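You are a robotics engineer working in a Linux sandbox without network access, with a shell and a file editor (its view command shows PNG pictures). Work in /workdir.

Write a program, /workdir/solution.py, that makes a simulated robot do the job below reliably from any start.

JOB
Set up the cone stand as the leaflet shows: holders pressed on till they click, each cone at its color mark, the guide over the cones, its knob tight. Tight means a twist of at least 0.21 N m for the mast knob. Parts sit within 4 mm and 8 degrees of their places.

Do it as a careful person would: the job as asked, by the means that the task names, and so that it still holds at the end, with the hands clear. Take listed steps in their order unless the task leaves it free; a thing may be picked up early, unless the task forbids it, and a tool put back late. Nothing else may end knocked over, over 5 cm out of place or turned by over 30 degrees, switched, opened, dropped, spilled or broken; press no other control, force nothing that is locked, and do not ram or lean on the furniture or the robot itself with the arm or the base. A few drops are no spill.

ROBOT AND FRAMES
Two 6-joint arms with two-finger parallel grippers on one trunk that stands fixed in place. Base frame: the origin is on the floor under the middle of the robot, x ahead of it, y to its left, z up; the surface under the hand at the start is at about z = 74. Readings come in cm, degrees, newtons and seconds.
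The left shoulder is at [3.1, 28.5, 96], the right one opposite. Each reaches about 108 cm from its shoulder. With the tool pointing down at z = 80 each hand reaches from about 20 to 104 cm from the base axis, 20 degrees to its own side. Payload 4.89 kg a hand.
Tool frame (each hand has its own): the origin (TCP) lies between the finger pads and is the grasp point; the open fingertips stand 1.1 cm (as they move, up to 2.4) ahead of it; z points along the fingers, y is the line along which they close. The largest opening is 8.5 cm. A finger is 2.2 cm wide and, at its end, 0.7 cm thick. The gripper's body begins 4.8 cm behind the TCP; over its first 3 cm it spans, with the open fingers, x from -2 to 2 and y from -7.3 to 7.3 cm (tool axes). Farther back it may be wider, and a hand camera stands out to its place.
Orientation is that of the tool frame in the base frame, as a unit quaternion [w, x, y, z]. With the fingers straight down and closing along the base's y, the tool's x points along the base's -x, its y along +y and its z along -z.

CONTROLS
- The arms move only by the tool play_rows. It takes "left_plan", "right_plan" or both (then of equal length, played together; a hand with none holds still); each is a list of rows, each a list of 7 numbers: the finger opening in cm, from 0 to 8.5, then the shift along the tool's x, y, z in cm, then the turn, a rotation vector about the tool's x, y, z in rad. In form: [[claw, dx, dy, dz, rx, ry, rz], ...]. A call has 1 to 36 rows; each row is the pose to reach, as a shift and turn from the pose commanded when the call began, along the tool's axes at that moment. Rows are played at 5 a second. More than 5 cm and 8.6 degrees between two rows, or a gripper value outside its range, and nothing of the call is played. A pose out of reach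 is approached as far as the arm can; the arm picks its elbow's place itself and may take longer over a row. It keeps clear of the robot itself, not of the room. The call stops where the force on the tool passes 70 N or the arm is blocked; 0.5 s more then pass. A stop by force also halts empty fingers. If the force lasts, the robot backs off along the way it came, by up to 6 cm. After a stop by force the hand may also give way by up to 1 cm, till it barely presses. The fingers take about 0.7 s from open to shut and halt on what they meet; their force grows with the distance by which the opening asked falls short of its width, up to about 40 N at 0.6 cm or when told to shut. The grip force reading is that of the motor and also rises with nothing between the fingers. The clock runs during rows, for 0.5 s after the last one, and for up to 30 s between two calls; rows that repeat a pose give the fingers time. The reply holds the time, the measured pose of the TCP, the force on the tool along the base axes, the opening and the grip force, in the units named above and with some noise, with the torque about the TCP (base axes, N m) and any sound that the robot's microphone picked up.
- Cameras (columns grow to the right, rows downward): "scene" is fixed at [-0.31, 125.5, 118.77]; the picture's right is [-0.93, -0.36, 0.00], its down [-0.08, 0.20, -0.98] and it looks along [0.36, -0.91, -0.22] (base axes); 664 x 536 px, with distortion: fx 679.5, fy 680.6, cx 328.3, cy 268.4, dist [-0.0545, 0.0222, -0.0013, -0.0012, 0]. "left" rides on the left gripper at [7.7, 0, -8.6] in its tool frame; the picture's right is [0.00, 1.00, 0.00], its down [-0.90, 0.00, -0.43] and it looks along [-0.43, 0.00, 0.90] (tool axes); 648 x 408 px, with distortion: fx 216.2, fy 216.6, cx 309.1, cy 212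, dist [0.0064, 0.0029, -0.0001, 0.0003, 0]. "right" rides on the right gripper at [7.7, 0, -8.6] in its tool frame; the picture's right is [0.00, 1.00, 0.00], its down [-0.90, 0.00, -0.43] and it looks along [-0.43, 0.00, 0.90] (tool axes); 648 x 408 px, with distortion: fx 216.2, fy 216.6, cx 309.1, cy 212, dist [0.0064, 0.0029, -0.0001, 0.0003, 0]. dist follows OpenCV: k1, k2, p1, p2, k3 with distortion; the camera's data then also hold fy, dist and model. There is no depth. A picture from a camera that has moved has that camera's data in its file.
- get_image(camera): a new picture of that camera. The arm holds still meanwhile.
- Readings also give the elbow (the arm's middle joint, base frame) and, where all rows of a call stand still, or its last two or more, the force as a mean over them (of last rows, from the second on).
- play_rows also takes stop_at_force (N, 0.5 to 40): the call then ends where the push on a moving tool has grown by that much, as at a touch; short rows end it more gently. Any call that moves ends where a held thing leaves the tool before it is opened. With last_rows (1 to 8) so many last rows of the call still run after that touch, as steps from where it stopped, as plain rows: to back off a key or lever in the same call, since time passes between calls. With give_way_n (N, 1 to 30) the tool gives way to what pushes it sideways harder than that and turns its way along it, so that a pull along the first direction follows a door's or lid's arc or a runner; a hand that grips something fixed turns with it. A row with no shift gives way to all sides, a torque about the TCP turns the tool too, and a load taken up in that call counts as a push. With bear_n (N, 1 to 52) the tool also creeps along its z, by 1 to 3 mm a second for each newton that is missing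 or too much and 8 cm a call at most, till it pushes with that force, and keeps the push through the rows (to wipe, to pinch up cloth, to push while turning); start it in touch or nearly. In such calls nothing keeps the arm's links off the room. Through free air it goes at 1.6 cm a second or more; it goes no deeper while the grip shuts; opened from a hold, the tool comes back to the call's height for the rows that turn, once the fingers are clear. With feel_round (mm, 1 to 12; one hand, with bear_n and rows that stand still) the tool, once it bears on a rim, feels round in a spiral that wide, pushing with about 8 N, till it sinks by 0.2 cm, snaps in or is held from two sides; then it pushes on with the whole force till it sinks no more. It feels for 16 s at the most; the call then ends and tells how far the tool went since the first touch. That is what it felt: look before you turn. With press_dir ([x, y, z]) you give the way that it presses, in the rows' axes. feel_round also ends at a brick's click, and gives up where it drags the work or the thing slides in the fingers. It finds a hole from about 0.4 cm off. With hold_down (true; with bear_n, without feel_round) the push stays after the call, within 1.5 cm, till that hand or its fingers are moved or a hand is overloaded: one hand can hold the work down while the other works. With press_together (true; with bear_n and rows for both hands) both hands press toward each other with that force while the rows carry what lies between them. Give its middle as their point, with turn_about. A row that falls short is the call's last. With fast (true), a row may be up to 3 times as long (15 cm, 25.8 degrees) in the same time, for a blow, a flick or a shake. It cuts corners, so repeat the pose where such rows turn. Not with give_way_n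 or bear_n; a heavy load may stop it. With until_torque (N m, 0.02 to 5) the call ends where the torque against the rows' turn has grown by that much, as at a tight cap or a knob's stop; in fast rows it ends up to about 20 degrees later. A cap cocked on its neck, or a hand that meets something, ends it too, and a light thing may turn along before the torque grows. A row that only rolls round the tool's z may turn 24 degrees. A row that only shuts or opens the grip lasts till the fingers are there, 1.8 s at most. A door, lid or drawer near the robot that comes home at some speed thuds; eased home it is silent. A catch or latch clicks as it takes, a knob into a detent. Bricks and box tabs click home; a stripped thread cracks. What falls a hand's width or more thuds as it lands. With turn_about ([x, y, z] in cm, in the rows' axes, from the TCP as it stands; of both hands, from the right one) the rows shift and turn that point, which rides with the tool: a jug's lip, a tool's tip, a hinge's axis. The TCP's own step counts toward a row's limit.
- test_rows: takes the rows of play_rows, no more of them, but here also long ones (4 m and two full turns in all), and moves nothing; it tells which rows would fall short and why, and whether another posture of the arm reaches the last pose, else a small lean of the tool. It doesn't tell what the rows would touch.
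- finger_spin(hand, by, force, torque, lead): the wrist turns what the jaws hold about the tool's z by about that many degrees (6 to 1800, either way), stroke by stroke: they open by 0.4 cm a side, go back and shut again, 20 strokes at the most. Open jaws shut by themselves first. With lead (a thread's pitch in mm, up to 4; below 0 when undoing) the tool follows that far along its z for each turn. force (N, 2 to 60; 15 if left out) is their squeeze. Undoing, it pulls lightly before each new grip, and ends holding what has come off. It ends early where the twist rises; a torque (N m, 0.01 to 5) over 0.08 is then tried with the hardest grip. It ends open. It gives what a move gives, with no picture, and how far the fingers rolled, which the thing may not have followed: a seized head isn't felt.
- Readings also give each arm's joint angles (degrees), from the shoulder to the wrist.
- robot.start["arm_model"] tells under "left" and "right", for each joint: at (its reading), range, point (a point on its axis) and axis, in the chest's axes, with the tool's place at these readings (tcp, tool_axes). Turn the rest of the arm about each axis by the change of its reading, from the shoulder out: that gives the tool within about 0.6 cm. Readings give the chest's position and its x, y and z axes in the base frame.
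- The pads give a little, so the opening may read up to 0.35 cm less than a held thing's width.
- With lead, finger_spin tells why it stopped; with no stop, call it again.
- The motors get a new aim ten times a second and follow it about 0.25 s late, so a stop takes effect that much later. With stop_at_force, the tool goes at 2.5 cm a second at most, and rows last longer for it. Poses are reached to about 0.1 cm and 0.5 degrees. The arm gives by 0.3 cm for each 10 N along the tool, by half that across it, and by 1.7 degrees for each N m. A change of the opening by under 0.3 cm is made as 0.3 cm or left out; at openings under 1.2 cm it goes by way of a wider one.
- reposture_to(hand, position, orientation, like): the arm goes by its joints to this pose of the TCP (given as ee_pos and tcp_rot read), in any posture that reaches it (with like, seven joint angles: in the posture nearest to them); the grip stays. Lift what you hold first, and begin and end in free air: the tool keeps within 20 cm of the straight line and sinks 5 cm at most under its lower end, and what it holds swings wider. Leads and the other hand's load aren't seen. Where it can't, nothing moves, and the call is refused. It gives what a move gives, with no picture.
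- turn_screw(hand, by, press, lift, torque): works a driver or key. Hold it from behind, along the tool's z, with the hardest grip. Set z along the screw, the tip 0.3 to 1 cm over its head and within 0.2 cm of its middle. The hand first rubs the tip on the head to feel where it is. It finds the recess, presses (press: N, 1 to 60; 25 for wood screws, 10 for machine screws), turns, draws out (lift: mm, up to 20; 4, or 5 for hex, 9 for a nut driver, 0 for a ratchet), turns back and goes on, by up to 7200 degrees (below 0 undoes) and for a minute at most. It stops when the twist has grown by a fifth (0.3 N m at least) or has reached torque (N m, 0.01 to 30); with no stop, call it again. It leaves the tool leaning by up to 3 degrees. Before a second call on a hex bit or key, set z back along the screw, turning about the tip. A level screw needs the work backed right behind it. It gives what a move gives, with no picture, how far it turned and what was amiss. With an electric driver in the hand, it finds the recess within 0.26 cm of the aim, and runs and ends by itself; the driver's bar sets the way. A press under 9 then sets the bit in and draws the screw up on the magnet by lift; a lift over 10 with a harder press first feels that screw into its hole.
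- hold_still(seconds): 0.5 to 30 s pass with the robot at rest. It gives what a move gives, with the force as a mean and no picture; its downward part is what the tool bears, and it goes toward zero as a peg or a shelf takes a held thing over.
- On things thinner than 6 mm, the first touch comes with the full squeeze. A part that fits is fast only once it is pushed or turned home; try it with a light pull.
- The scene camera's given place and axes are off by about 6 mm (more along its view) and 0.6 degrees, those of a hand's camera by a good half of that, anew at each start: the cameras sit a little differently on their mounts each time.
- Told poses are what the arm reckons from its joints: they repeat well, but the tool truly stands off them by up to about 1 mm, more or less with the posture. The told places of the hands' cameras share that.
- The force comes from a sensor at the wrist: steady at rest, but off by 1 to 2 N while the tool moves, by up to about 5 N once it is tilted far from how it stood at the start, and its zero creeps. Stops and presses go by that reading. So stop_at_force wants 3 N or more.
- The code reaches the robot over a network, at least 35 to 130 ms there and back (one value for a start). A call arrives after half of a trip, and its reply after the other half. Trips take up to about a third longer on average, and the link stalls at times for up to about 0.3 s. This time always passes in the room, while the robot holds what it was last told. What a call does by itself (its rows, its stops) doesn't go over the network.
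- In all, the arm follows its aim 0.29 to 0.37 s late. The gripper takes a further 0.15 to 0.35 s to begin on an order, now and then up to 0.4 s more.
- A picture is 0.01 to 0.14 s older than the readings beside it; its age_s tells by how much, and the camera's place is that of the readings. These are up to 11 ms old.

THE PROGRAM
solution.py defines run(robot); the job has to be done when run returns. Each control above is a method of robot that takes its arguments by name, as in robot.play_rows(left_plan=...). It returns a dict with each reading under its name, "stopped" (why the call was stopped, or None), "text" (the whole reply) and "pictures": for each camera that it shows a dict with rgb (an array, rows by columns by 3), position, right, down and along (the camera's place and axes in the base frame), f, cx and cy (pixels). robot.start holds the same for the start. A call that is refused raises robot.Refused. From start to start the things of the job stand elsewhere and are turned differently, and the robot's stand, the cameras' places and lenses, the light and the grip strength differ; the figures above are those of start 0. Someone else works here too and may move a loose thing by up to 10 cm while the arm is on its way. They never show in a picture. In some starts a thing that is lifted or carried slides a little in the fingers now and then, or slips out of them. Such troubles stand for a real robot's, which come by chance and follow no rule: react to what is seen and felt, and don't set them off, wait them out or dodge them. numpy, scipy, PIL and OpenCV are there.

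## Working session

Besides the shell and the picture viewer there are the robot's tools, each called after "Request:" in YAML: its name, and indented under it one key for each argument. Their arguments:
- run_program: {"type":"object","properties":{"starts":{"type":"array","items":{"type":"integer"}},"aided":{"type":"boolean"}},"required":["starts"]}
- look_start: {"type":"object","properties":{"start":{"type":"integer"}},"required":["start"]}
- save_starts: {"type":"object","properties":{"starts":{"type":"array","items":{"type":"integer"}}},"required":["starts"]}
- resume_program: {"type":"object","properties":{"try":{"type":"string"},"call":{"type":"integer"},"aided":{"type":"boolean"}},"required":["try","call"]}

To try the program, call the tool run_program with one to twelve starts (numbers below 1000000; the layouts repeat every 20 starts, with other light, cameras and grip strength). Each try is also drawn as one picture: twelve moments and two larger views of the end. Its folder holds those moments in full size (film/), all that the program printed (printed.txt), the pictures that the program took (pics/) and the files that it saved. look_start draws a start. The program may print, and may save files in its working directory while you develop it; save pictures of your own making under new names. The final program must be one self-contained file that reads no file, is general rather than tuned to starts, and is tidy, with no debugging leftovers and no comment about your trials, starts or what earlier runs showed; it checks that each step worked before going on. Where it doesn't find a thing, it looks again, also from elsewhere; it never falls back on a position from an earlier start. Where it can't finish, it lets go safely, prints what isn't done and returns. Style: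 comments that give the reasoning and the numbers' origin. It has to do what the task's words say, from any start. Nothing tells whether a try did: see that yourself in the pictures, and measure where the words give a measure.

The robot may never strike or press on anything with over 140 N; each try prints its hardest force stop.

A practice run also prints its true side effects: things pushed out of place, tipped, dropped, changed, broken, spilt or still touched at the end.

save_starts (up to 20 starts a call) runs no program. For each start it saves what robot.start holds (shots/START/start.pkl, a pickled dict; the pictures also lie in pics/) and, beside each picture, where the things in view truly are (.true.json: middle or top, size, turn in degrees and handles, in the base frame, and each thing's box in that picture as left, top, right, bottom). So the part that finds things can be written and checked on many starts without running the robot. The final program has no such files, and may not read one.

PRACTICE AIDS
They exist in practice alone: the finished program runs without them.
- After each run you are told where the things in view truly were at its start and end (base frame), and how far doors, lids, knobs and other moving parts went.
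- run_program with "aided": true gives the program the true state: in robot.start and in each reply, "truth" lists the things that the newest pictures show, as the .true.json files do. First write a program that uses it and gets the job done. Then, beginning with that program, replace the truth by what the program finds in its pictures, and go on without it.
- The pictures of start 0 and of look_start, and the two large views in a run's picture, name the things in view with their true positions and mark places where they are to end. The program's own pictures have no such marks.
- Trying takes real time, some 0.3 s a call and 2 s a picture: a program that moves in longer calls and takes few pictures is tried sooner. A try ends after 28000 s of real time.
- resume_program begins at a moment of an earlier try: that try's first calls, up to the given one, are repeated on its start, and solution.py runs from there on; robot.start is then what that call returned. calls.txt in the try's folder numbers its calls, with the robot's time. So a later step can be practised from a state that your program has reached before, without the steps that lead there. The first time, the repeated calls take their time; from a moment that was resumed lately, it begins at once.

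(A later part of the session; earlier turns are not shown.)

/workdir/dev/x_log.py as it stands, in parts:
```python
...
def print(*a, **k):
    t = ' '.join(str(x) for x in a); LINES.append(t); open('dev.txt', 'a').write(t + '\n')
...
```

```bash
cd /workdir/dev; sed -n 381,703p p6_job.py; cat x_log.py x_drop.py k6.py sub.py
```

```text
            self.set_down(hand, part, pose)
        if cost == np.inf or detour:
            raise Trouble("there is no free grip on it")
        self.pick(part, views, *plan)
        return plan[0]

    def free_hands(self):
        """After trouble: puts back what is still held, and draws the fingers out of what is not."""
        for hand in self.hands:
            part = self.held(hand)
            if part and hand.holds():
                try:
                    self.failed.append(part.home @ part.local.inv())
                    hand.move(hand.pose.shifted(4 * Z), 2)
                    self.set_down(hand, part, part.home)
                except Trouble:
                    if self.held(hand) and hand.holds():
                        hand.feel(-40 * Z, 3)   # no way back: down onto whatever is below
            if self.held(hand):
                part.lose()
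                hand.wait(2)   # what fell may still be rolling
            shut = hand.opening == 0
            hand.jaws(max(hand.opening, min(hand.width + 1.3, 8.5)))
            if shut or self.scene.clearance(hand, [hand.pose], hand.opening)[1] < 1.5:
                hand.move(hand.pose.shifted(-5 * hand.pose.up), 2)


# ---------------------------------------------------------------- putting the stand together

# Offsets to try in turn when a part misses its mouth: the fits forgive about 1 mm.
PECKS = [np.zeros(3)] + [turn(Z, a) @ X * r for r, n in ((0.13, 6), (0.26, 12), (0.39, 18)) for a in np.arange(n) * 360 / n]
ATTEMPTS = 10   # for each part


class Job(Workplace):
    def seat_pose(self, part, target, seat):
        """Where the part is to go: in line with the mouth of its target, which may lean in its play."""
        mouth = target.pose @ (seat + Z * part.kind.mouth)
        up = unit(mouth - self.scene.one(BASE).pose @ (SOCKET_X, 0, PLATE_TOP)) if part.kind is KNOB else Z
        return Pose(mouth - up * part.kind.mouth, swing(Z, up) @ turn(Z, target.pose.yaw))

    def measure(self, part, views):
        """Measures a part of the stand anew, after all that it rests on; returns the agreement, None if it is hidden."""
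        scene, shape = self.scene, part.kind.shape
        if part.carrier:
            self.measure(part.carrier, views)
            play = 0.05 if part.kind is HOLDER else 1.5
            belief = Belief(part.carrier.pose @ part.seat, (0.1, 0.1, 0.03, play, play, 3))
        else:
            belief = Belief(part.pose, (0.5, 0.5, 0.02, 0.05, 0.05, 2))
        screens = [(other.kind.shape, other.pose) for other in scene.known() if other is not part]
        if not scene.shows(part, views):
            return None
        starts = [part.pose]
        if part.kind is GUIDE:   # its long bar swings further in its play than a fit reaches
            ways = [Pose(R=belief.pose.R @ turn(Z, a)) for a in range(-10, 11, 2)]
            starts.append(next(search(shape, ways, belief.pose.p, (1, 1), views, screens)))
        poses = [fit(shape, belief, views, screens, (9, *REACHES), start) for start in starts]
        score, pose = best((agreement(shape, pose, views, screens), pose) for pose in poses)
        print("   measure", part.kind.name, round(score, 2), "moved", pose.p - part.pose.p, "top", pose @ (0, 0, part.kind.top), "yaw", round(pose.yaw, 1), "tilt", round(pose.tilt, 1), views[-1].no)  # DEV
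        if score < FAINT or pose.tilt > 6:
            return 0
        if part.kind is not HOLDER:   # the base tells a holder's place better than the holder does
            part.put(pose, part.carrier)
        return score

    def in_place(self, hand, part):
        """Whether the part is seen on its seat: from where the hand is, else from the sides."""
        above = part.pose @ (0, 0, part.kind.top + 9)
        for shifts in ((), ((0, 6, 0), (0, -6, 0)), ((5, 0, 4), (-5, 0, 4))):
            views = [self.look_from(hand, above + shift) for shift in shifts] or [hand.look()]
            if (self.measure(part, views) or 0) > (FAIR if shifts else GOOD):
                if part.kind is MAST and not self.scene.check_ends(part, views):
                    raise Trouble("it is upside down")
                return True
        return False

    def join(self, hand, part, target, seat):
        """Brings the held part into the mouth of its target; returns the force that the wrist read in free air."""
        kind = part.kind
        _, grip = self.best_turn(hand, part, self.seat_pose(part, target, seat), part.local.inv(), hand.width, True)
        if grip is None:
            raise Trouble("its place is out of reach")
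        like = grip @ part.local

        def over(height, side=(0, 0, 0)):
            pose = self.seat_pose(part, target, seat)
            return (pose @ like @ part.local.inv()).shifted(pose.up * height + side)

        for tries, offset in enumerate(PECKS):
            if tries % 4 == 0:
                # What is held hides the wobbly top of the mast, so that is seen from both sides first.
                views = []
                for side in (-4, 4, 0) if target.kind in (MAST, ROD, GUIDE) else (0,):
                    tool = over(kind.clear + 1.5, side * over(0).R[:, 1])
                    if not side or hand.reaches(tool, stretch=0.99) and min(self.scene.clearance(hand, [tool], hand.width, part, part.local)) > 1:
                        self.travel(hand, tool)
                        views.append(hand.look())
                self.check_grip(hand, part, views[-1])
                if self.measure(target.carrier if kind is CONE else target, views) == 0:
                    self.scene.one(BASE).lose()
                    raise Trouble("the stand isn't where it was")
            hand.move(over(kind.clear + 0.3, offset), 2)
            free = hand.force
            hand.feel(over(kind.mouth - 1, offset).p - hand.pose.p, 15 if kind is HOLDER else 5)
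            sunk = over(kind.mouth).p[2] - hand.pose.p[2]
            print("   peck", tries, "sunk", round(sunk, 2), "off", (hand.pose.p - over(kind.mouth - sunk).p)[:2], hand.force, hand.stopped and "stop")  # DEV
            if not hand.holds():
                raise Trouble("it has left the fingers")
            if sunk > 0.3:
                return free
            hand.move(hand.pose.shifted(Z * (kind.clear + 0.3 - kind.mouth + sunk)), 1)
        raise Trouble("it doesn't go in")

    def press_home(self, hand, part, seat, free):
        """Pushes the part down to its seat (a pose); a holder has to click as well."""
        kind = part.kind
        hand.clicked = False
        hand.feel(-Z * (part.pose.p[2] - seat.p[2] - 0.3), kind.push)
        for force in (kind.push, kind.push, 1.2 * kind.push + 2, 1.4 * kind.push + 4):
            hand.press(-Z, force, 1.4 + max(part.pose.p[2] - seat.p[2], 0))
            left = part.pose.p[2] - seat.p[2]
            print("   press", force, "left", part.pose.p - seat.p, hand.force, hand.clicked)  # DEV
            if left < -1.5:
                raise Trouble("it went past its seat")
            if hand.clicked if kind is HOLDER else left < 0.25 and hand.force[2] - free[2] > force / 2:
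                return
        if left < kind.mouth - 1:   # it is let go where it sticks, as pulling it would lift what it sticks on
            part.lose()
        raise (Impasse if kind is HOLDER and part.lost else Trouble)(f"the {kind.name} doesn't go home")

    def tighten(self, hand, knob, guide):
        """Screws the knob down in strokes about its own axis, in small steps once the twist rises."""
        seat = self.seat_pose(knob, guide, HUB_TOP * Z)
        axis = Pose(knob.pose.p, seat.R)
        grip = axis.inv() @ hand.pose

        def tool(a):
            return axis @ Pose(R=turn(Z, a)) @ grip

        def swung():
            return (axis.inv() @ hand.pose @ grip.inv()).yaw

        def swing_to(goal, step=8.0, **options):
            """From the height it has, the tool sinks by 0.2 a turn, twice the pitch: that keeps a light push on the thread."""
            start, height = swung(), (hand.pose.p - tool(0).p) @ axis.up if hand.opening == 0 else 0
            arc = np.linspace(start, goal, int(np.ceil(abs(goal - start) / step)) + 1)[1:]
            lead = 0.2 / 360 if hand.opening == 0 else 0
            hand.play([tool(a).shifted(axis.up * (height + lead * (a - start))) for a in (*arc, goal)], **options)
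            return start - swung()

        def twist():
            return (hand.torque + np.cross(hand.pose.p - axis.p, hand.force) / 100) @ axis.up

        def free(half):
            tools = [tool(a) for a in np.linspace(-half, half, 9)]
            return hand.reaches(*tools) and self.scene.clearance(hand, tools, KNOB.width + 1, knob)[0] > 1

        half = next((half for half in (80, 60) if free(half)), 45)
        # For the later grips the fingertips stay 0.7 over the hub: lower, they would rub on its corners.
        heights = [0.7 - KNOB.tips, 0.95 - KNOB.tips]
        zero, turned, wary, firm, anew = twist(), 0, 0, 0, False
        # The thread runs with 0.03 N m for 6.3 turns; then the twist grows by 0.012 N m a degree.
        # The aim is 0.33; a weak grip may slip on the flutes before, so 20 degrees at over 0.26 do as well.
        for _ in range(10 * 180 // half + 80):
            if anew or swung() < 4 - half:
                hand.jaws(KNOB.width + 1)
                axis = axis.shifted(axis.up * ((seat.p - axis.p) @ axis.up + heights[0]))
                swing_to(half, 20, fast=True)
                zero, anew = twist(), False
                hand.jaws(0)
                if abs(hand.width - KNOB.width) > 0.5:
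                    knob.lose()
                    raise Trouble("it has come off the rod")
            turned += swing_to(swung() - 4) if wary else swing_to(-half, until_torque=0.1)
            wary = 8 if hand.stopped or twist() - zero > 0.1 else max(wary - 1, 0)
            firm += twist() - zero > 0.26
            print("   turn", round(swung()), round(twist() - zero, 3), hand.width, hand.force, wary, bool(hand.stopped), round(turned), "tip", round((seat.inv() @ hand.pose @ (0, 0, fingertip(hand.width)))[2], 2))  # DEV
            if twist() - zero > 0.33 or firm == 5:
                if turned > 6.1 * 360 or len(heights) == 1:
                    break
                heights, firm, anew = heights[1:], 0, True   # too early: a higher grip tells whether it was the hub
        else:
            knob.lose()
            raise Impasse("the knob doesn't get tight")
        # The twist has dragged the guide to the end of its play; the knob, being tight, takes it back.
        swing_to(swung() + 6, 2)
        for _ in range(5):
            seen = self.measure(guide, [hand.look()])
            askew = wrap(guide.pose.yaw - self.scene.one(BASE).pose.yaw) if seen else -3 * (twist() - zero > -0.02)
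            print("   askew", askew, twist() - zero)  # DEV
            if abs(askew) < 1.5 or twist() - zero < -0.1:
                break
            swing_to(swung() - np.clip(askew, -5, 5), 2)

    def mount(self, part, target, seat):
        """Takes a loose part to its seat, a point in the target's frame, and looks whether it stays there."""
        print("MOUNT", part.kind.name, part.pose.p)  # DEV
        hand = self.fetch(part, self.seat_pose(part, target, seat))
        free = self.join(hand, part, target, seat)
        if part.kind is KNOB:
            self.tighten(hand, part, target)
        else:
            self.press_home(hand, part, self.seat_pose(part, target, seat), free)
        hand.relax(free)
        part.seat = Pose(seat)   # whichever way round a square part went in, it looks the same
        part.put(target.pose @ part.seat, target)
        self.let_go(hand, part)
        if not self.in_place(hand, part) and part.kind not in (HOLDER, KNOB):   # these two were felt to be fast
            part.lose()
            raise Trouble("it isn't seen in its place")

    def look_on_seat(self, part, target, seat):
        """A part that was lost close over its seat may have dropped onto it, or be stuck on its way there."""
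        scene, kind, pose = self.scene, part.kind, self.seat_pose(part, target, seat)
        _, _, views = self.look_round(pose.p)
        guesses = (pose.shifted(Z * height) for height in np.arange(0, kind.mouth + 1))
        score, seen = best(scene.refine(kind, guess, views) for guess in guesses)
        print("   on seat", round(score, 2), seen.p - pose.p)  # DEV
        if score > GOOD:
            part.put(seen)
            home = scene.check_ends(part, views) and np.linalg.norm(seen.p - pose.p) < 0.35 and kind not in (HOLDER, KNOB)
            part.put(part.pose, target if home else None)
        if not part.mounted:
            part.seat = None

    def missing(self):
        """Looks over the stand; returns the parts that should sit loosely on it and aren't seen there."""
        scene, base = self.scene, self.scene.one(BASE)
        hand, parts = self.nearest_hand(base.middle), [part for kind in (CONE, MAST, ROD, GUIDE) for part in scene.all(kind) if part.mounted]
        if not parts:
            return []
        for _ in range(2):
            if base.lost:
                self.restock(base.middle, [BASE])
            views = [self.look_from(hand, base.pose @ (-8, y, STAND_TOP + 3)) for y in (14, -14)]
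            if (self.measure(base, views) or 0) > FAIR:
                return [part for part in parts if (self.measure(part, views) or 0) < GOOD and not self.in_place(hand, part)]
            base.lose()
        raise Trouble("the stand isn't where it was")

    def recover(self, part, target, seat):
        """After trouble with a part: frees the hands and finds out where everything is now."""
        self.free_hands()
        if part.lost and flat(part.pose.p - self.seat_pose(part, target, seat).p) < 7:
            part.seat = Pose(seat)
        for other in self.missing():
            other.lose()
        if part.lost and part.seat and target in self.scene.known():
            self.look_on_seat(part, target, seat)
        base = self.scene.one(BASE)
        self.restock((base if base.lost else part).middle)

    def todo(self):
        """(kind, target, seat in the target's frame) for those of the leaflet's steps that aren't done, in its order."""
        scene = self.scene
        base, mast, rod, guide = map(scene.one, (BASE, MAST, ROD, GUIDE))
        holders = sorted((part for part in scene.all(HOLDER) if part.mounted), key=lambda part: -part.seat.p[1])
        steps = [(HOLDER, base, (0, y, PLATE_TOP)) for y in PIN_Y]
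        steps += [(CONE, holder, (0, 0, FLANGE_TOP)) for holder in holders]
        steps += [(MAST, base, (SOCKET_X, 0, PLATE_TOP)), (ROD, mast, (0, 0, MAST_TOP - MAST_BORE)),
                  (GUIDE, rod, (0, 0, COLLAR_TOP)), (KNOB, guide, (0, 0, HUB_TOP))]
        done = [(part.kind, part.carrier, tuple(part.seat.p)) for part in scene.parts if part.mounted]
        return [step for step in steps if step not in done]

    def choose(self, kind):
        """The loose part for the next step: the nearest, or the cone that the best pairing of colours gives its mark."""
        parts = self.scene.loose(kind)
        if kind is not CONE:
            return min(parts, key=lambda part: flat(part.middle - self.scene.one(BASE).middle))
        marks = [self.marks[PIN_Y.index(holder.seat.p[1])] for kind, holder, _ in self.todo() if kind is CONE]

        def misfit(order):
            d = np.array([cone.colour - colour for cone, colour in zip(order, marks)])
            light = d.mean(1)   # orange and brown differ mostly in lightness, which the lamps shift for all alike
            return np.sum((d - light[:, None]) ** 2) + 0.3 * np.sum((light - light.mean()) ** 2)
        print("   colours", np.round(sorted(misfit(o) for o in itertools.permutations(parts))[:2], 3))  # DEV
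        return min(itertools.permutations(parts), key=misfit)[0]

    def assemble(self):
        """Does the first step that isn't done, till none is left."""
        step, troubles = None, []
        while self.todo():
            try:
                if step:
                    self.recover(*step)
                kind, target, seat = self.todo()[0]
                step = self.choose(kind), target, np.array(seat, float)
                self.mount(*step)
                step = None
            except Trouble as trouble:
                part = step[0]
                print(f"Trouble with the {part.kind.name}: {trouble}.")
                troubles.append(part)
                if troubles.count(part) == ATTEMPTS:
                    raise Impasse(f"the {part.kind.name} couldn't be fitted") from trouble

    def retire(self):
        """Lets go of everything and takes the hands away; straight up, where no way to their corners is known."""
        if self.scene:
            with suppress(Trouble):
                self.free_hands()
            for hand in self.hands:
                try:
                    self.park(hand)
                except Trouble:
                    hand.feel(12 * Z, 10)


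def run(robot):
    job, unseen = Job(robot), []
    try:
        job.survey()
        job.assemble()
        unseen = job.missing()
    except (Trouble, Impasse) as trouble:
        print(f"Stopping: {trouble}.")
    left = [part for part in job.scene.parts[1:] if part in unseen or not part.mounted] if job.scene else None
    job.retire()
    if left == []:
        print("The stand is set up.")
    else:
        print("Not in place:", ", ".join(part.kind.name for part in left) if left else "everything")
# ---- DEV
import pickle, sys, time, traceback
np.set_printoptions(precision=3, suppress=True, linewidth=170)
LOG, JOB, LINES, TRUTH = [], [], [], [None]
_print = print
def print(*a, **k):
    t = ' '.join(str(x) for x in a); LINES.append(t); open('dev.txt', 'a').write(t + '\n')
def _pp(p): return None if p is None else (p.p, p.R)
_look = Hand.look
def _logged(self):
    v = _look(self)
    f = sys._getframe(1); tag = f.f_code.co_name + '<' + f.f_back.f_code.co_name
    LOG.append(dict(tag=tag, side=self.side, tool=_pp(self.pose), width=self.width, bias=self.bias, eye=_pp(self.eye), mount=_pp(self.mount),
                    parts=[(p.kind.name, p.pose.p, p.pose.R, p.carrier is self) for p in (JOB[0].scene.known() if JOB and JOB[0].scene else [])]))
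    v.no = len(LOG) - 1; LOG[-1]['truth'] = TRUTH[0]
    return v
Hand.look = _logged
_init = Workplace.__init__
def _init2(self, robot):
    _init(self, robot); JOB.append(self)
Workplace.__init__ = _init2
class Counted:
    def __init__(s, r, n=0): s.r, s.n, s.start = r, n, r.start; s.Refused = r.Refused
    def __getattr__(s, k):
        f = getattr(s.r, k)
        def g(**kw):
            s.n += 1
            r = f(**kw)
            if 'truth' in r: TRUTH[:] = [r['truth']]
            if 'heard' in r['text']: print('   HEARD', s.n, r['text'][r['text'].index('heard'):][:90].split('\n')[0])
            return r
        return g
def snapshot(job, tag):
    sc = job.scene
    own = lambda c: None if c is None else ('hand', job.hands.index(c)) if isinstance(c, Hand) else ('part', sc.parts.index(c))
    st = dict(hands=[{k: _pp(v) if isinstance(v, Pose) else v for k, v in h.__dict__.items() if k not in ('robot', 'picture')} for h in job.hands],
              board=_pp(sc.board), marks=job.marks, blocks={k.name: (None, None, _pp(p)) for k, (s, p) in sc.blocks.items()}, leaflet=sc.room[-1][0] is LEAFLET and _pp(sc.room[-1][1]),
              parts=[dict(kind=p.kind.name, carrier=own(p.carrier), local=_pp(p.local), colour=p.colour, lost=p.lost, trust=p.trust, seat=_pp(p.seat), home=_pp(p.home)) for p in sc.parts])
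    n = job.hands[0].robot.n
    print('SNAP', tag, 'call', n, 'cpu', round(time.process_time()))
    pickle.dump(st, open(f'snap_{n}.pkl', 'wb'))
def restore(robot, path):
    st = pickle.load(open(path, 'rb')); job = Job.__new__(Job); job.hands = []; JOB.append(job)
    for d in st['hands']:
        h = Hand.__new__(Hand); h.robot = robot; h.clicked = False; h.gripped = d['width']; h.__dict__.update(d); h.picture = pickle.load(open('/workdir/shots/0/start.pkl', 'rb'))['pictures'][h.side]
        for k in ('mount', 'eye', 'pose'): setattr(h, k, Pose(*d[k]))
        job.hands.append(h)
    sc = job.scene = Scene(Pose(*st['board'])); job.marks = st['marks']; job.failed = []; sc.parts = []
    kinds = {k.name: k for k in KIT}
    for d in st['parts']:
        p = Part(kinds[d['kind']]); p.local = Pose(*d['local']); p.colour = d['colour']; p.lost = d.get('lost', False); p.trust = d.get('trust', 0.15)
        for k in ('seat', 'home'): setattr(p, k, d.get(k) and Pose(*d[k]))
        sc.parts.append(p)
    for d, p in zip(st['parts'], sc.parts):
        if d['carrier']: p.carrier = (job.hands if d['carrier'][0] == 'hand' else sc.parts)[d['carrier'][1]]
    for k, (_, _, p) in st['blocks'].items(): sc.blocks[kinds[k]] = (kinds[k].blocks, Pose(*p))
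    if st.get('leaflet'): sc.room[-1] = (LEAFLET, Pose(*st['leaflet']))
    return job
for _cls, _name in ((Job, 'mount'), (Workplace, 'free_hands')):
    def _wrap(f, name):
        def g(self, *a, **k):
            if self.scene: snapshot(self, name + ' ' + ' '.join(x.kind.name for x in a[:1]))
            return f(self, *a, **k)
        return g
    setattr(_cls, _name, _wrap(getattr(_cls, _name), _name))
def SUMMARY():
    key = [l[:400 if "CRASH" in l else 90].replace('Trouble with the ', '') for l in LINES if not l.startswith(('  ', 'SNAP', 'MOUNT'))]
    key = [k + (f' x{n}' if n > 1 else '') for k, n in ((k, len(list(g))) for k, g in itertools.groupby(key))]
    return 'pecks ' + ''.join(l.split()[1] + ' ' for l in LINES if l.startswith('   peck')) + '\n' + ' | '.join(key[-18:]) + f' cpu {time.process_time():.0f}'
def devrun(f):
    try: f()
    except Exception: print('CRASH ' + ' | '.join(l.strip() for l in traceback.format_exc().split('\n')[-8:] if '^' not in l)); open('crash.txt', 'w').write(traceback.format_exc())
    finally:
        _print(SUMMARY()); pickle.dump(LOG, open('log.pkl', 'wb'))
_run = run
def run(robot): devrun(lambda: _run(Counted(robot)))
def rest_of(job):
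    job.assemble(); print('missing', [p.kind.name for p in job.missing()]); job.retire(); print('DONE')
_ts = Scene.take_stock
def _take_stock(self, kinds, regions, *a, **k):
    t = time.process_time(); lost = [p.kind.name for p in self.parts if p.lost and p.kind in kinds]
    r = _ts(self, kinds, regions, *a, **k)
    if lost: print('   take_stock', lost[:3], r, round(time.process_time() - t), 's')
    for p in self.parts:
        if p.lost and p.kind in kinds and len(kinds) > 2: print('   unfound', p.kind.name, [(th['centre'], th['tilt']) for th in _true(p)])
    if time.process_time() > 1300: raise Impasse('DEV cpu limit')
    return r
Scene.take_stock = _take_stock

_NM = dict(base='cone stand base', guide='thread guide', cone='thread cone', mast='lower mast', rod='mast rod', holder='cone holder', knob='mast knob')
def _true(part):
    seen = {}
    for e in LOG[-4:]:
        t = e.get('truth') or []
        for th in (t['things'] if isinstance(t, dict) else t):
            if th['name'] == _NM[part.kind.name]: seen[tuple(np.round(th['centre']))] = th
    return sorted(seen.values(), key=lambda th: np.linalg.norm(th['centre'] - part.middle))
_place0 = Scene.place
def _place(self, part, pose, views):
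    _place0(self, part, pose, views)
    for th in _true(part)[:1]: print('   truth', part.kind.name, 'off', np.round(part.middle - th['centre'], 1), 'tilt', th['tilt'], 'at', th['centre'])
Scene.place = _place
# ---- DEV: drops of my own making, to exercise the recovery
DROPS = dict(holder=1, cone=1, mast=1, rod=1, guide=1, knob=1)
SEED = 1
_S = {}
_pick0 = Workplace.pick
def _pick(self, part, views, hand, *a):
    hand.drop_in = None
    _pick0(self, part, views, hand, *a)
    if 'rng' not in _S: _S['rng'] = np.random.default_rng([SEED, int(abs(self.scene.board.p[1]) * 1000)])
    rng, name = _S['rng'], part.kind.name
    left = len(self.scene.loose(part.kind)) + 1
    if part.home.tilt < 20 and DROPS.get(name, 0) > 0 and rng.random() < DROPS[name] / left:
        hand.drop_in = int(rng.integers(2, {'holder': 16, 'cone': 18, 'mast': 14, 'rod': 22, 'guide': 24, 'knob': 30}[name])); hand.drop_name = name
Workplace.pick = _pick
_move0 = Hand.move
def _move(self, goal, step=3.5):
    n = getattr(self, 'drop_in', None)
    if n is not None and self.opening == 0:
        tools = line(self.pose, goal, step) + [goal]
        if n < len(tools):
            steps = [self.pose.inv() @ t for t in (tools + [goal] * 3)[:n + 3]]
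            rows = [[float(v) for v in (0 if k < n else self.width + 0.9, *s.p, *rotvec(s.R))] for k, s in enumerate(steps)]
            self.read(self.robot.play_rows(**{self.side + "_plan": rows})); self.jaws(0)
            self.drop_in = None; DROPS[self.drop_name] -= 1
            raise Trouble(f'DROPPED at {np.round(self.pose.p)}')
        self.drop_in -= len(tools)
    _move0(self, goal, step)
Hand.move = _move
_feel0 = Hand.feel
def _feel(self, *a):
    self.drop_in = None; _feel0(self, *a)
Hand.feel = _feel

def run(robot):
    def f():
        job = restore(Counted(robot, 572), '/workdir/runs/029_start0/snap_572.pkl')
        sc = job.scene; job.hands[0].gripped = 2.8
        job.recover(sc.one(GUIDE), sc.one(ROD), np.array((0, 0, COLLAR_TOP), float)); rest_of(job)
    devrun(f)
def sub(f,*pairs):
    s=open(f).read()
    for a,b in zip(pairs[::2],pairs[1::2]):
        assert s.count(a)==1,(f,a,s.count(a)); s=s.replace(a,b)
    open(f,'w').write(s)
def span(f,a,b,new):
    s=open(f).read(); assert s.count(a)==1,(f,a,s.count(a)); i=s.index(a); j=len(s) if b is None else s.index(b,i+1)
    open(f,'w').write(s[:i]+new+s[j:])
```

```bash
cd /workdir/runs; ls | tail -30; python3 - <<'E'
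import glob,re,collections,numpy as np
d=collections.defaultdict(list)
for f in sorted(glob.glob('/workdir/runs/0[23]*/dev.txt')):
    L=[l.split() for l in open(f) if l.startswith('   grip')]
    for a,b in zip(L[::2],L[1::2]):
        try: d[a[1]].append((max(float(a[3]),float(b[3])),f.split('/')[3],a[-1]))
        except Exception as e: pass
for k,v in d.items():
    v.sort(); print(k,len(v),np.percentile([x[0] for x in v],[5,25,50,75]).round(2),v[:7])
E
```

```text
025_start14
025_start2
025_start5
026_start0
026_start15
026_start16
026_start17
026_start18
026_start19
027_start0
027_start15
027_start16
027_start17
027_start18
027_start3
029_start0
030_start0
031_start36
032_start21
032_start22
032_start23
032_start24
032_start25
032_start38
033_start15
033_start17
033_start3
033_start9
034_start17
034_start9
cone 137 [0.77 0.83 0.86 0.88] [(0.66, '024_start12', '60'), (0.73, '026_start18', '76'), (0.74, '032_start21', '56'), (0.76, '034_start17', '78'), (0.77, '026_start17', '74'), (0.77, '033_start17', '72'), (0.77, '033_start17', '78')]
mast 45 [0.7  0.83 0.86 0.89] [(0.63, '026_start15', '109'), (0.65, '026_start16', '98'), (0.69, '026_start18', '103'), (0.75, '024_start11', '72'), (0.75, '033_start9', '117'), (0.79, '032_start25', '72'), (0.81, '024_start8', '79')]
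rod 40 [0.74 0.78 0.8  0.86] [(0.72, '026_start17', '135'), (0.74, '024_start11', '80'), (0.74, '032_start25', '79'), (0.75, '032_start24', '90'), (0.76, '025_start5', '79'), (0.77, '023_start7', '27'), (0.77, '034_start17', '177')]
guide 41 [0.63 0.75 0.81 0.82] [(0.28, '034_start9', '194'), (0.51, '034_start9', '195'), (0.63, '030_start0', '19'), (0.66, '032_start25', '87'), (0.68, '025_start5', '87'), (0.71, '024_start10', '88'), (0.72, '026_start17', '173')]
knob 26 [0.73 0.8  0.84 0.88] [(0.63, '032_start38', '105'), (0.72, '023_start7', '43'), (0.76, '032_start25', '95'), (0.76, '034_start9', '269'), (0.77, '032_start23', '96'), (0.78, '034_start9', '242'), (0.79, '034_start9', '266')]
holder 150 [0.73 0.78 0.8  0.83] [(0.38, '033_start3', '24'), (0.58, '034_start9', '41'), (0.61, '027_start15', '34'), (0.62, '032_start21', '36'), (0.65, '024_start9', '32'), (0.68, '026_start15', '24'), (0.72, '024_start6', '43')]
```

```bash
cd /workdir/runs; grep -h "   ends" 03*/dev.txt | grep -v guide | awk '{print $2, $3}' | python3 -c "
import sys,numpy as np
L=[l.split() for l in sys.stdin]
v=np.array([float(b) for a,b in L]); print(np.histogram(v,bins=np.arange(-1,2.5,0.1)))
"; grep -n "ends\|pick mast\|Trouble\|truth mast" 034_start*/dev.txt | grep -v guide | head -90
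```

```text
(array([  0,   0,   0,   0,   0,   1,   0,   0,   0,  72, 122,   5,   6,
         8,   3,   5,   4,   4,   5,   4,   4,   2,   5,  13,  14,  12,
         6,   4,  14,  13,   4,   0,   0,   1]), array([-1.00000000e+00, -9.00000000e-01, -8.00000000e-01, -7.00000000e-01,
       -6.00000000e-01, -5.00000000e-01, -4.00000000e-01, -3.00000000e-01,
       -2.00000000e-01, -1.00000000e-01, -2.22044605e-16,  1.00000000e-01,
        2.00000000e-01,  3.00000000e-01,  4.00000000e-01,  5.00000000e-01,
        6.00000000e-01,  7.00000000e-01,  8.00000000e-01,  9.00000000e-01,
        1.00000000e+00,  1.10000000e+00,  1.20000000e+00,  1.30000000e+00,
        1.40000000e+00,  1.50000000e+00,  1.60000000e+00,  1.70000000e+00,
        1.80000000e+00,  1.90000000e+00,  2.00000000e+00,  2.10000000e+00,
        2.20000000e+00,  2.30000000e+00,  2.40000000e+00]))
034_start17/dev.txt:25:   ends True 1.3 0.2 17
034_start17/dev.txt:26:   ends True 1.54 0.27 18
034_start17/dev.txt:27:   truth mast off [-0.1 -0.  -0. ] tilt 0 at [72.5, -11.0, 81.9]
034_start17/dev.txt:39:   ends False -0.01 0.25 17
034_start17/dev.txt:40:   ends False 0.01 0.3 18
034_start17/dev.txt:41:   ends False -0.01 0.34 19
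034_start17/dev.txt:51:Trouble with the holder: DROPPED at [58. -1. 82.].
034_start17/dev.txt:57:   ends True 1.43 0.35 25
034_start17/dev.txt:60:   ends False -0.01 0.43 24
034_start17/dev.txt:61:   ends False -0.01 0.47 25
034_start17/dev.txt:62:   ends False -0.0 0.57 26
034_start17/dev.txt:63:   ends False -0.0 0.71 27
034_start17/dev.txt:150:Trouble with the cone: stopped in row 6 (left hand): the held thing left the tool.
034_start17/dev.txt:199:Trouble with the cone: stopped in row 7 (left hand): the held thing left the tool.
034_start17/dev.txt:222:Trouble with the cone: DROPPED at [47. 31. 98.].
034_start17/dev.txt:253:   ends True 1.92 0.51 106
034_start17/dev.txt:255:   pick mast right heading 0 lean 0 tool tilt 0
034_start17/dev.txt:257:   ends True 1.45 0.84 107
034_start17/dev.txt:258:   ends True 1.9 1.0 106
034_start17/dev.txt:260:   ends True 0.67 1.44 108
034_start17/dev.txt:261:Trouble with the mast: DROPPED at [73. -6. 92.].
034_start17/dev.txt:275:   ends False 0.1 0.03 112
034_start17/dev.txt:276:   truth mast off [-0.  -0.1 -0.1] tilt 93 at [72.4, -2.9, 77.8]
034_start17/dev.txt:282:   pick mast right heading 90 lean 90 tool tilt 3
034_start17/dev.txt:288:   ends False 0.19 0.03 123
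034_start17/dev.txt:290:   pick mast right heading -45 lean 40 tool tilt 50
034_start17/dev.txt:292:   ends False 0.3 0.03 123
034_start17/dev.txt:308:Trouble with the rod: DROPPED at [ 73.  -5. 101.].
034_start17/dev.txt:451:   ends False -0.0 0.82 199
034_start17/dev.txt:455:   ends False -0.05 1.13 200
034_start17/dev.txt:456:   ends False -0.01 1.24 199
034_start17/dev.txt:458:   ends False 0.0 1.64 201
034_start17/dev.txt:460:Trouble with the knob: DROPPED at [ 54.   2. 101.].
034_start17/dev.txt:489:   ends False -0.05 0.08 208
034_start17/dev.txt:490:   ends False 0.03 0.2 209
034_start17/dev.txt:491:   ends False 0.01 0.25 210
034_start17/dev.txt:492:   ends False 0.08 0.28 211
034_start17/dev.txt:498:   ends False 0.0 0.39 212
034_start17/dev.txt:502:   ends False -0.03 0.7 213
034_start17/dev.txt:503:   ends False -0.01 0.81 212
034_start17/dev.txt:505:   ends False 0.06 1.12 214
034_start9/dev.txt:25:   ends True 1.43 0.2 17
034_start9/dev.txt:26:   ends True 1.58 0.27 18
034_start9/dev.txt:27:   truth mast off [0.1 0.  0. ] tilt 0 at [76.0, -23.7, 81.9]
034_start9/dev.txt:39:   ends False -0.04 0.24 17
034_start9/dev.txt:40:   ends False 0.01 0.3 18
034_start9/dev.txt:41:   ends False -0.0 0.35 19
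034_start9/dev.txt:51:Trouble with the holder: DROPPED at [55. -9. 84.].
034_start9/dev.txt:57:   ends False -0.01 0.37 24
034_start9/dev.txt:58:   ends False 0.0 0.39 25
034_start9/dev.txt:59:   ends False -0.02 0.52 26
034_start9/dev.txt:60:   ends False 0.0 0.61 27
034_start9/dev.txt:192:Trouble with the cone: DROPPED at [65. 37. 99.].
034_start9/dev.txt:224:   ends True 1.83 0.43 100
034_start9/dev.txt:226:   pick mast right heading -2 lean 0 tool tilt 1
034_start9/dev.txt:228:   ends True 1.31 0.77 101
034_start9/dev.txt:229:   ends True 1.83 0.93 100
034_start9/dev.txt:231:   ends True 0.82 1.34 102
034_start9/dev.txt:232:Trouble with the mast: DROPPED at [77. -9. 93.].
034_start9/dev.txt:245:   ends False 0.25 0.01 106
034_start9/dev.txt:246:   truth mast off [ 0. -0. -0.] tilt 96 at [82.8, -11.0, 75.7]
034_start9/dev.txt:251:   ends False 0.22 0.01 111
034_start9/dev.txt:252:   ends False 0.28 0.01 112
034_start9/dev.txt:254:   pick mast right heading 33 lean 100 tool tilt 4
034_start9/dev.txt:256:   ends False 0.32 0.0 111
034_start9/dev.txt:257:   ends False 0.33 -0.0 112
034_start9/dev.txt:258:Trouble with the mast: it lies otherwise than it seemed from afar.
034_start9/dev.txt:271:   ends True 0.41 0.01 117
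034_start9/dev.txt:275:   ends True 0.32 0.02 120
034_start9/dev.txt:277:   pick mast right heading 33 lean 90 tool tilt 6
034_start9/dev.txt:279:   ends True 0.13 -0.01 123
034_start9/dev.txt:280:   ends True 0.3 -0.0 120
034_start9/dev.txt:281:Trouble with the mast: it lies otherwise than it seemed from afar.
034_start9/dev.txt:294:   ends False 0.33 -0.0 127
034_start9/dev.txt:298:   ends True 0.45 0.02 130
034_start9/dev.txt:300:   pick mast right heading 33 lean 90 tool tilt 6
034_start9/dev.txt:302:   ends True 0.22 0.01 133
034_start9/dev.txt:303:   ends True 0.42 0.02 130
034_start9/dev.txt:305:   ends True 0.07 -0.12 134
034_start9/dev.txt:306:Trouble with the mast: it lies otherwise than it seemed from afar.
034_start9/dev.txt:319:   ends False 0.24 0.12 138
034_start9/dev.txt:323:   ends False 0.35 0.11 141
034_start9/dev.txt:325:   pick mast right heading 33 lean 100 tool tilt 4
034_start9/dev.txt:327:   ends False 0.34 0.1 141
034_start9/dev.txt:333:   pick mast left heading 45 lean 40 tool tilt 50
034_start9/dev.txt:351:Trouble with the rod: DROPPED at [ 77.  -6. 107.].
034_start9/dev.txt:493:   ends False -0.0 0.73 221
034_start9/dev.txt:497:   ends False 0.03 1.0 222
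034_start9/dev.txt:498:   ends False -0.0 1.12 221
034_start9/dev.txt:500:   ends False -0.08 1.53 223
```

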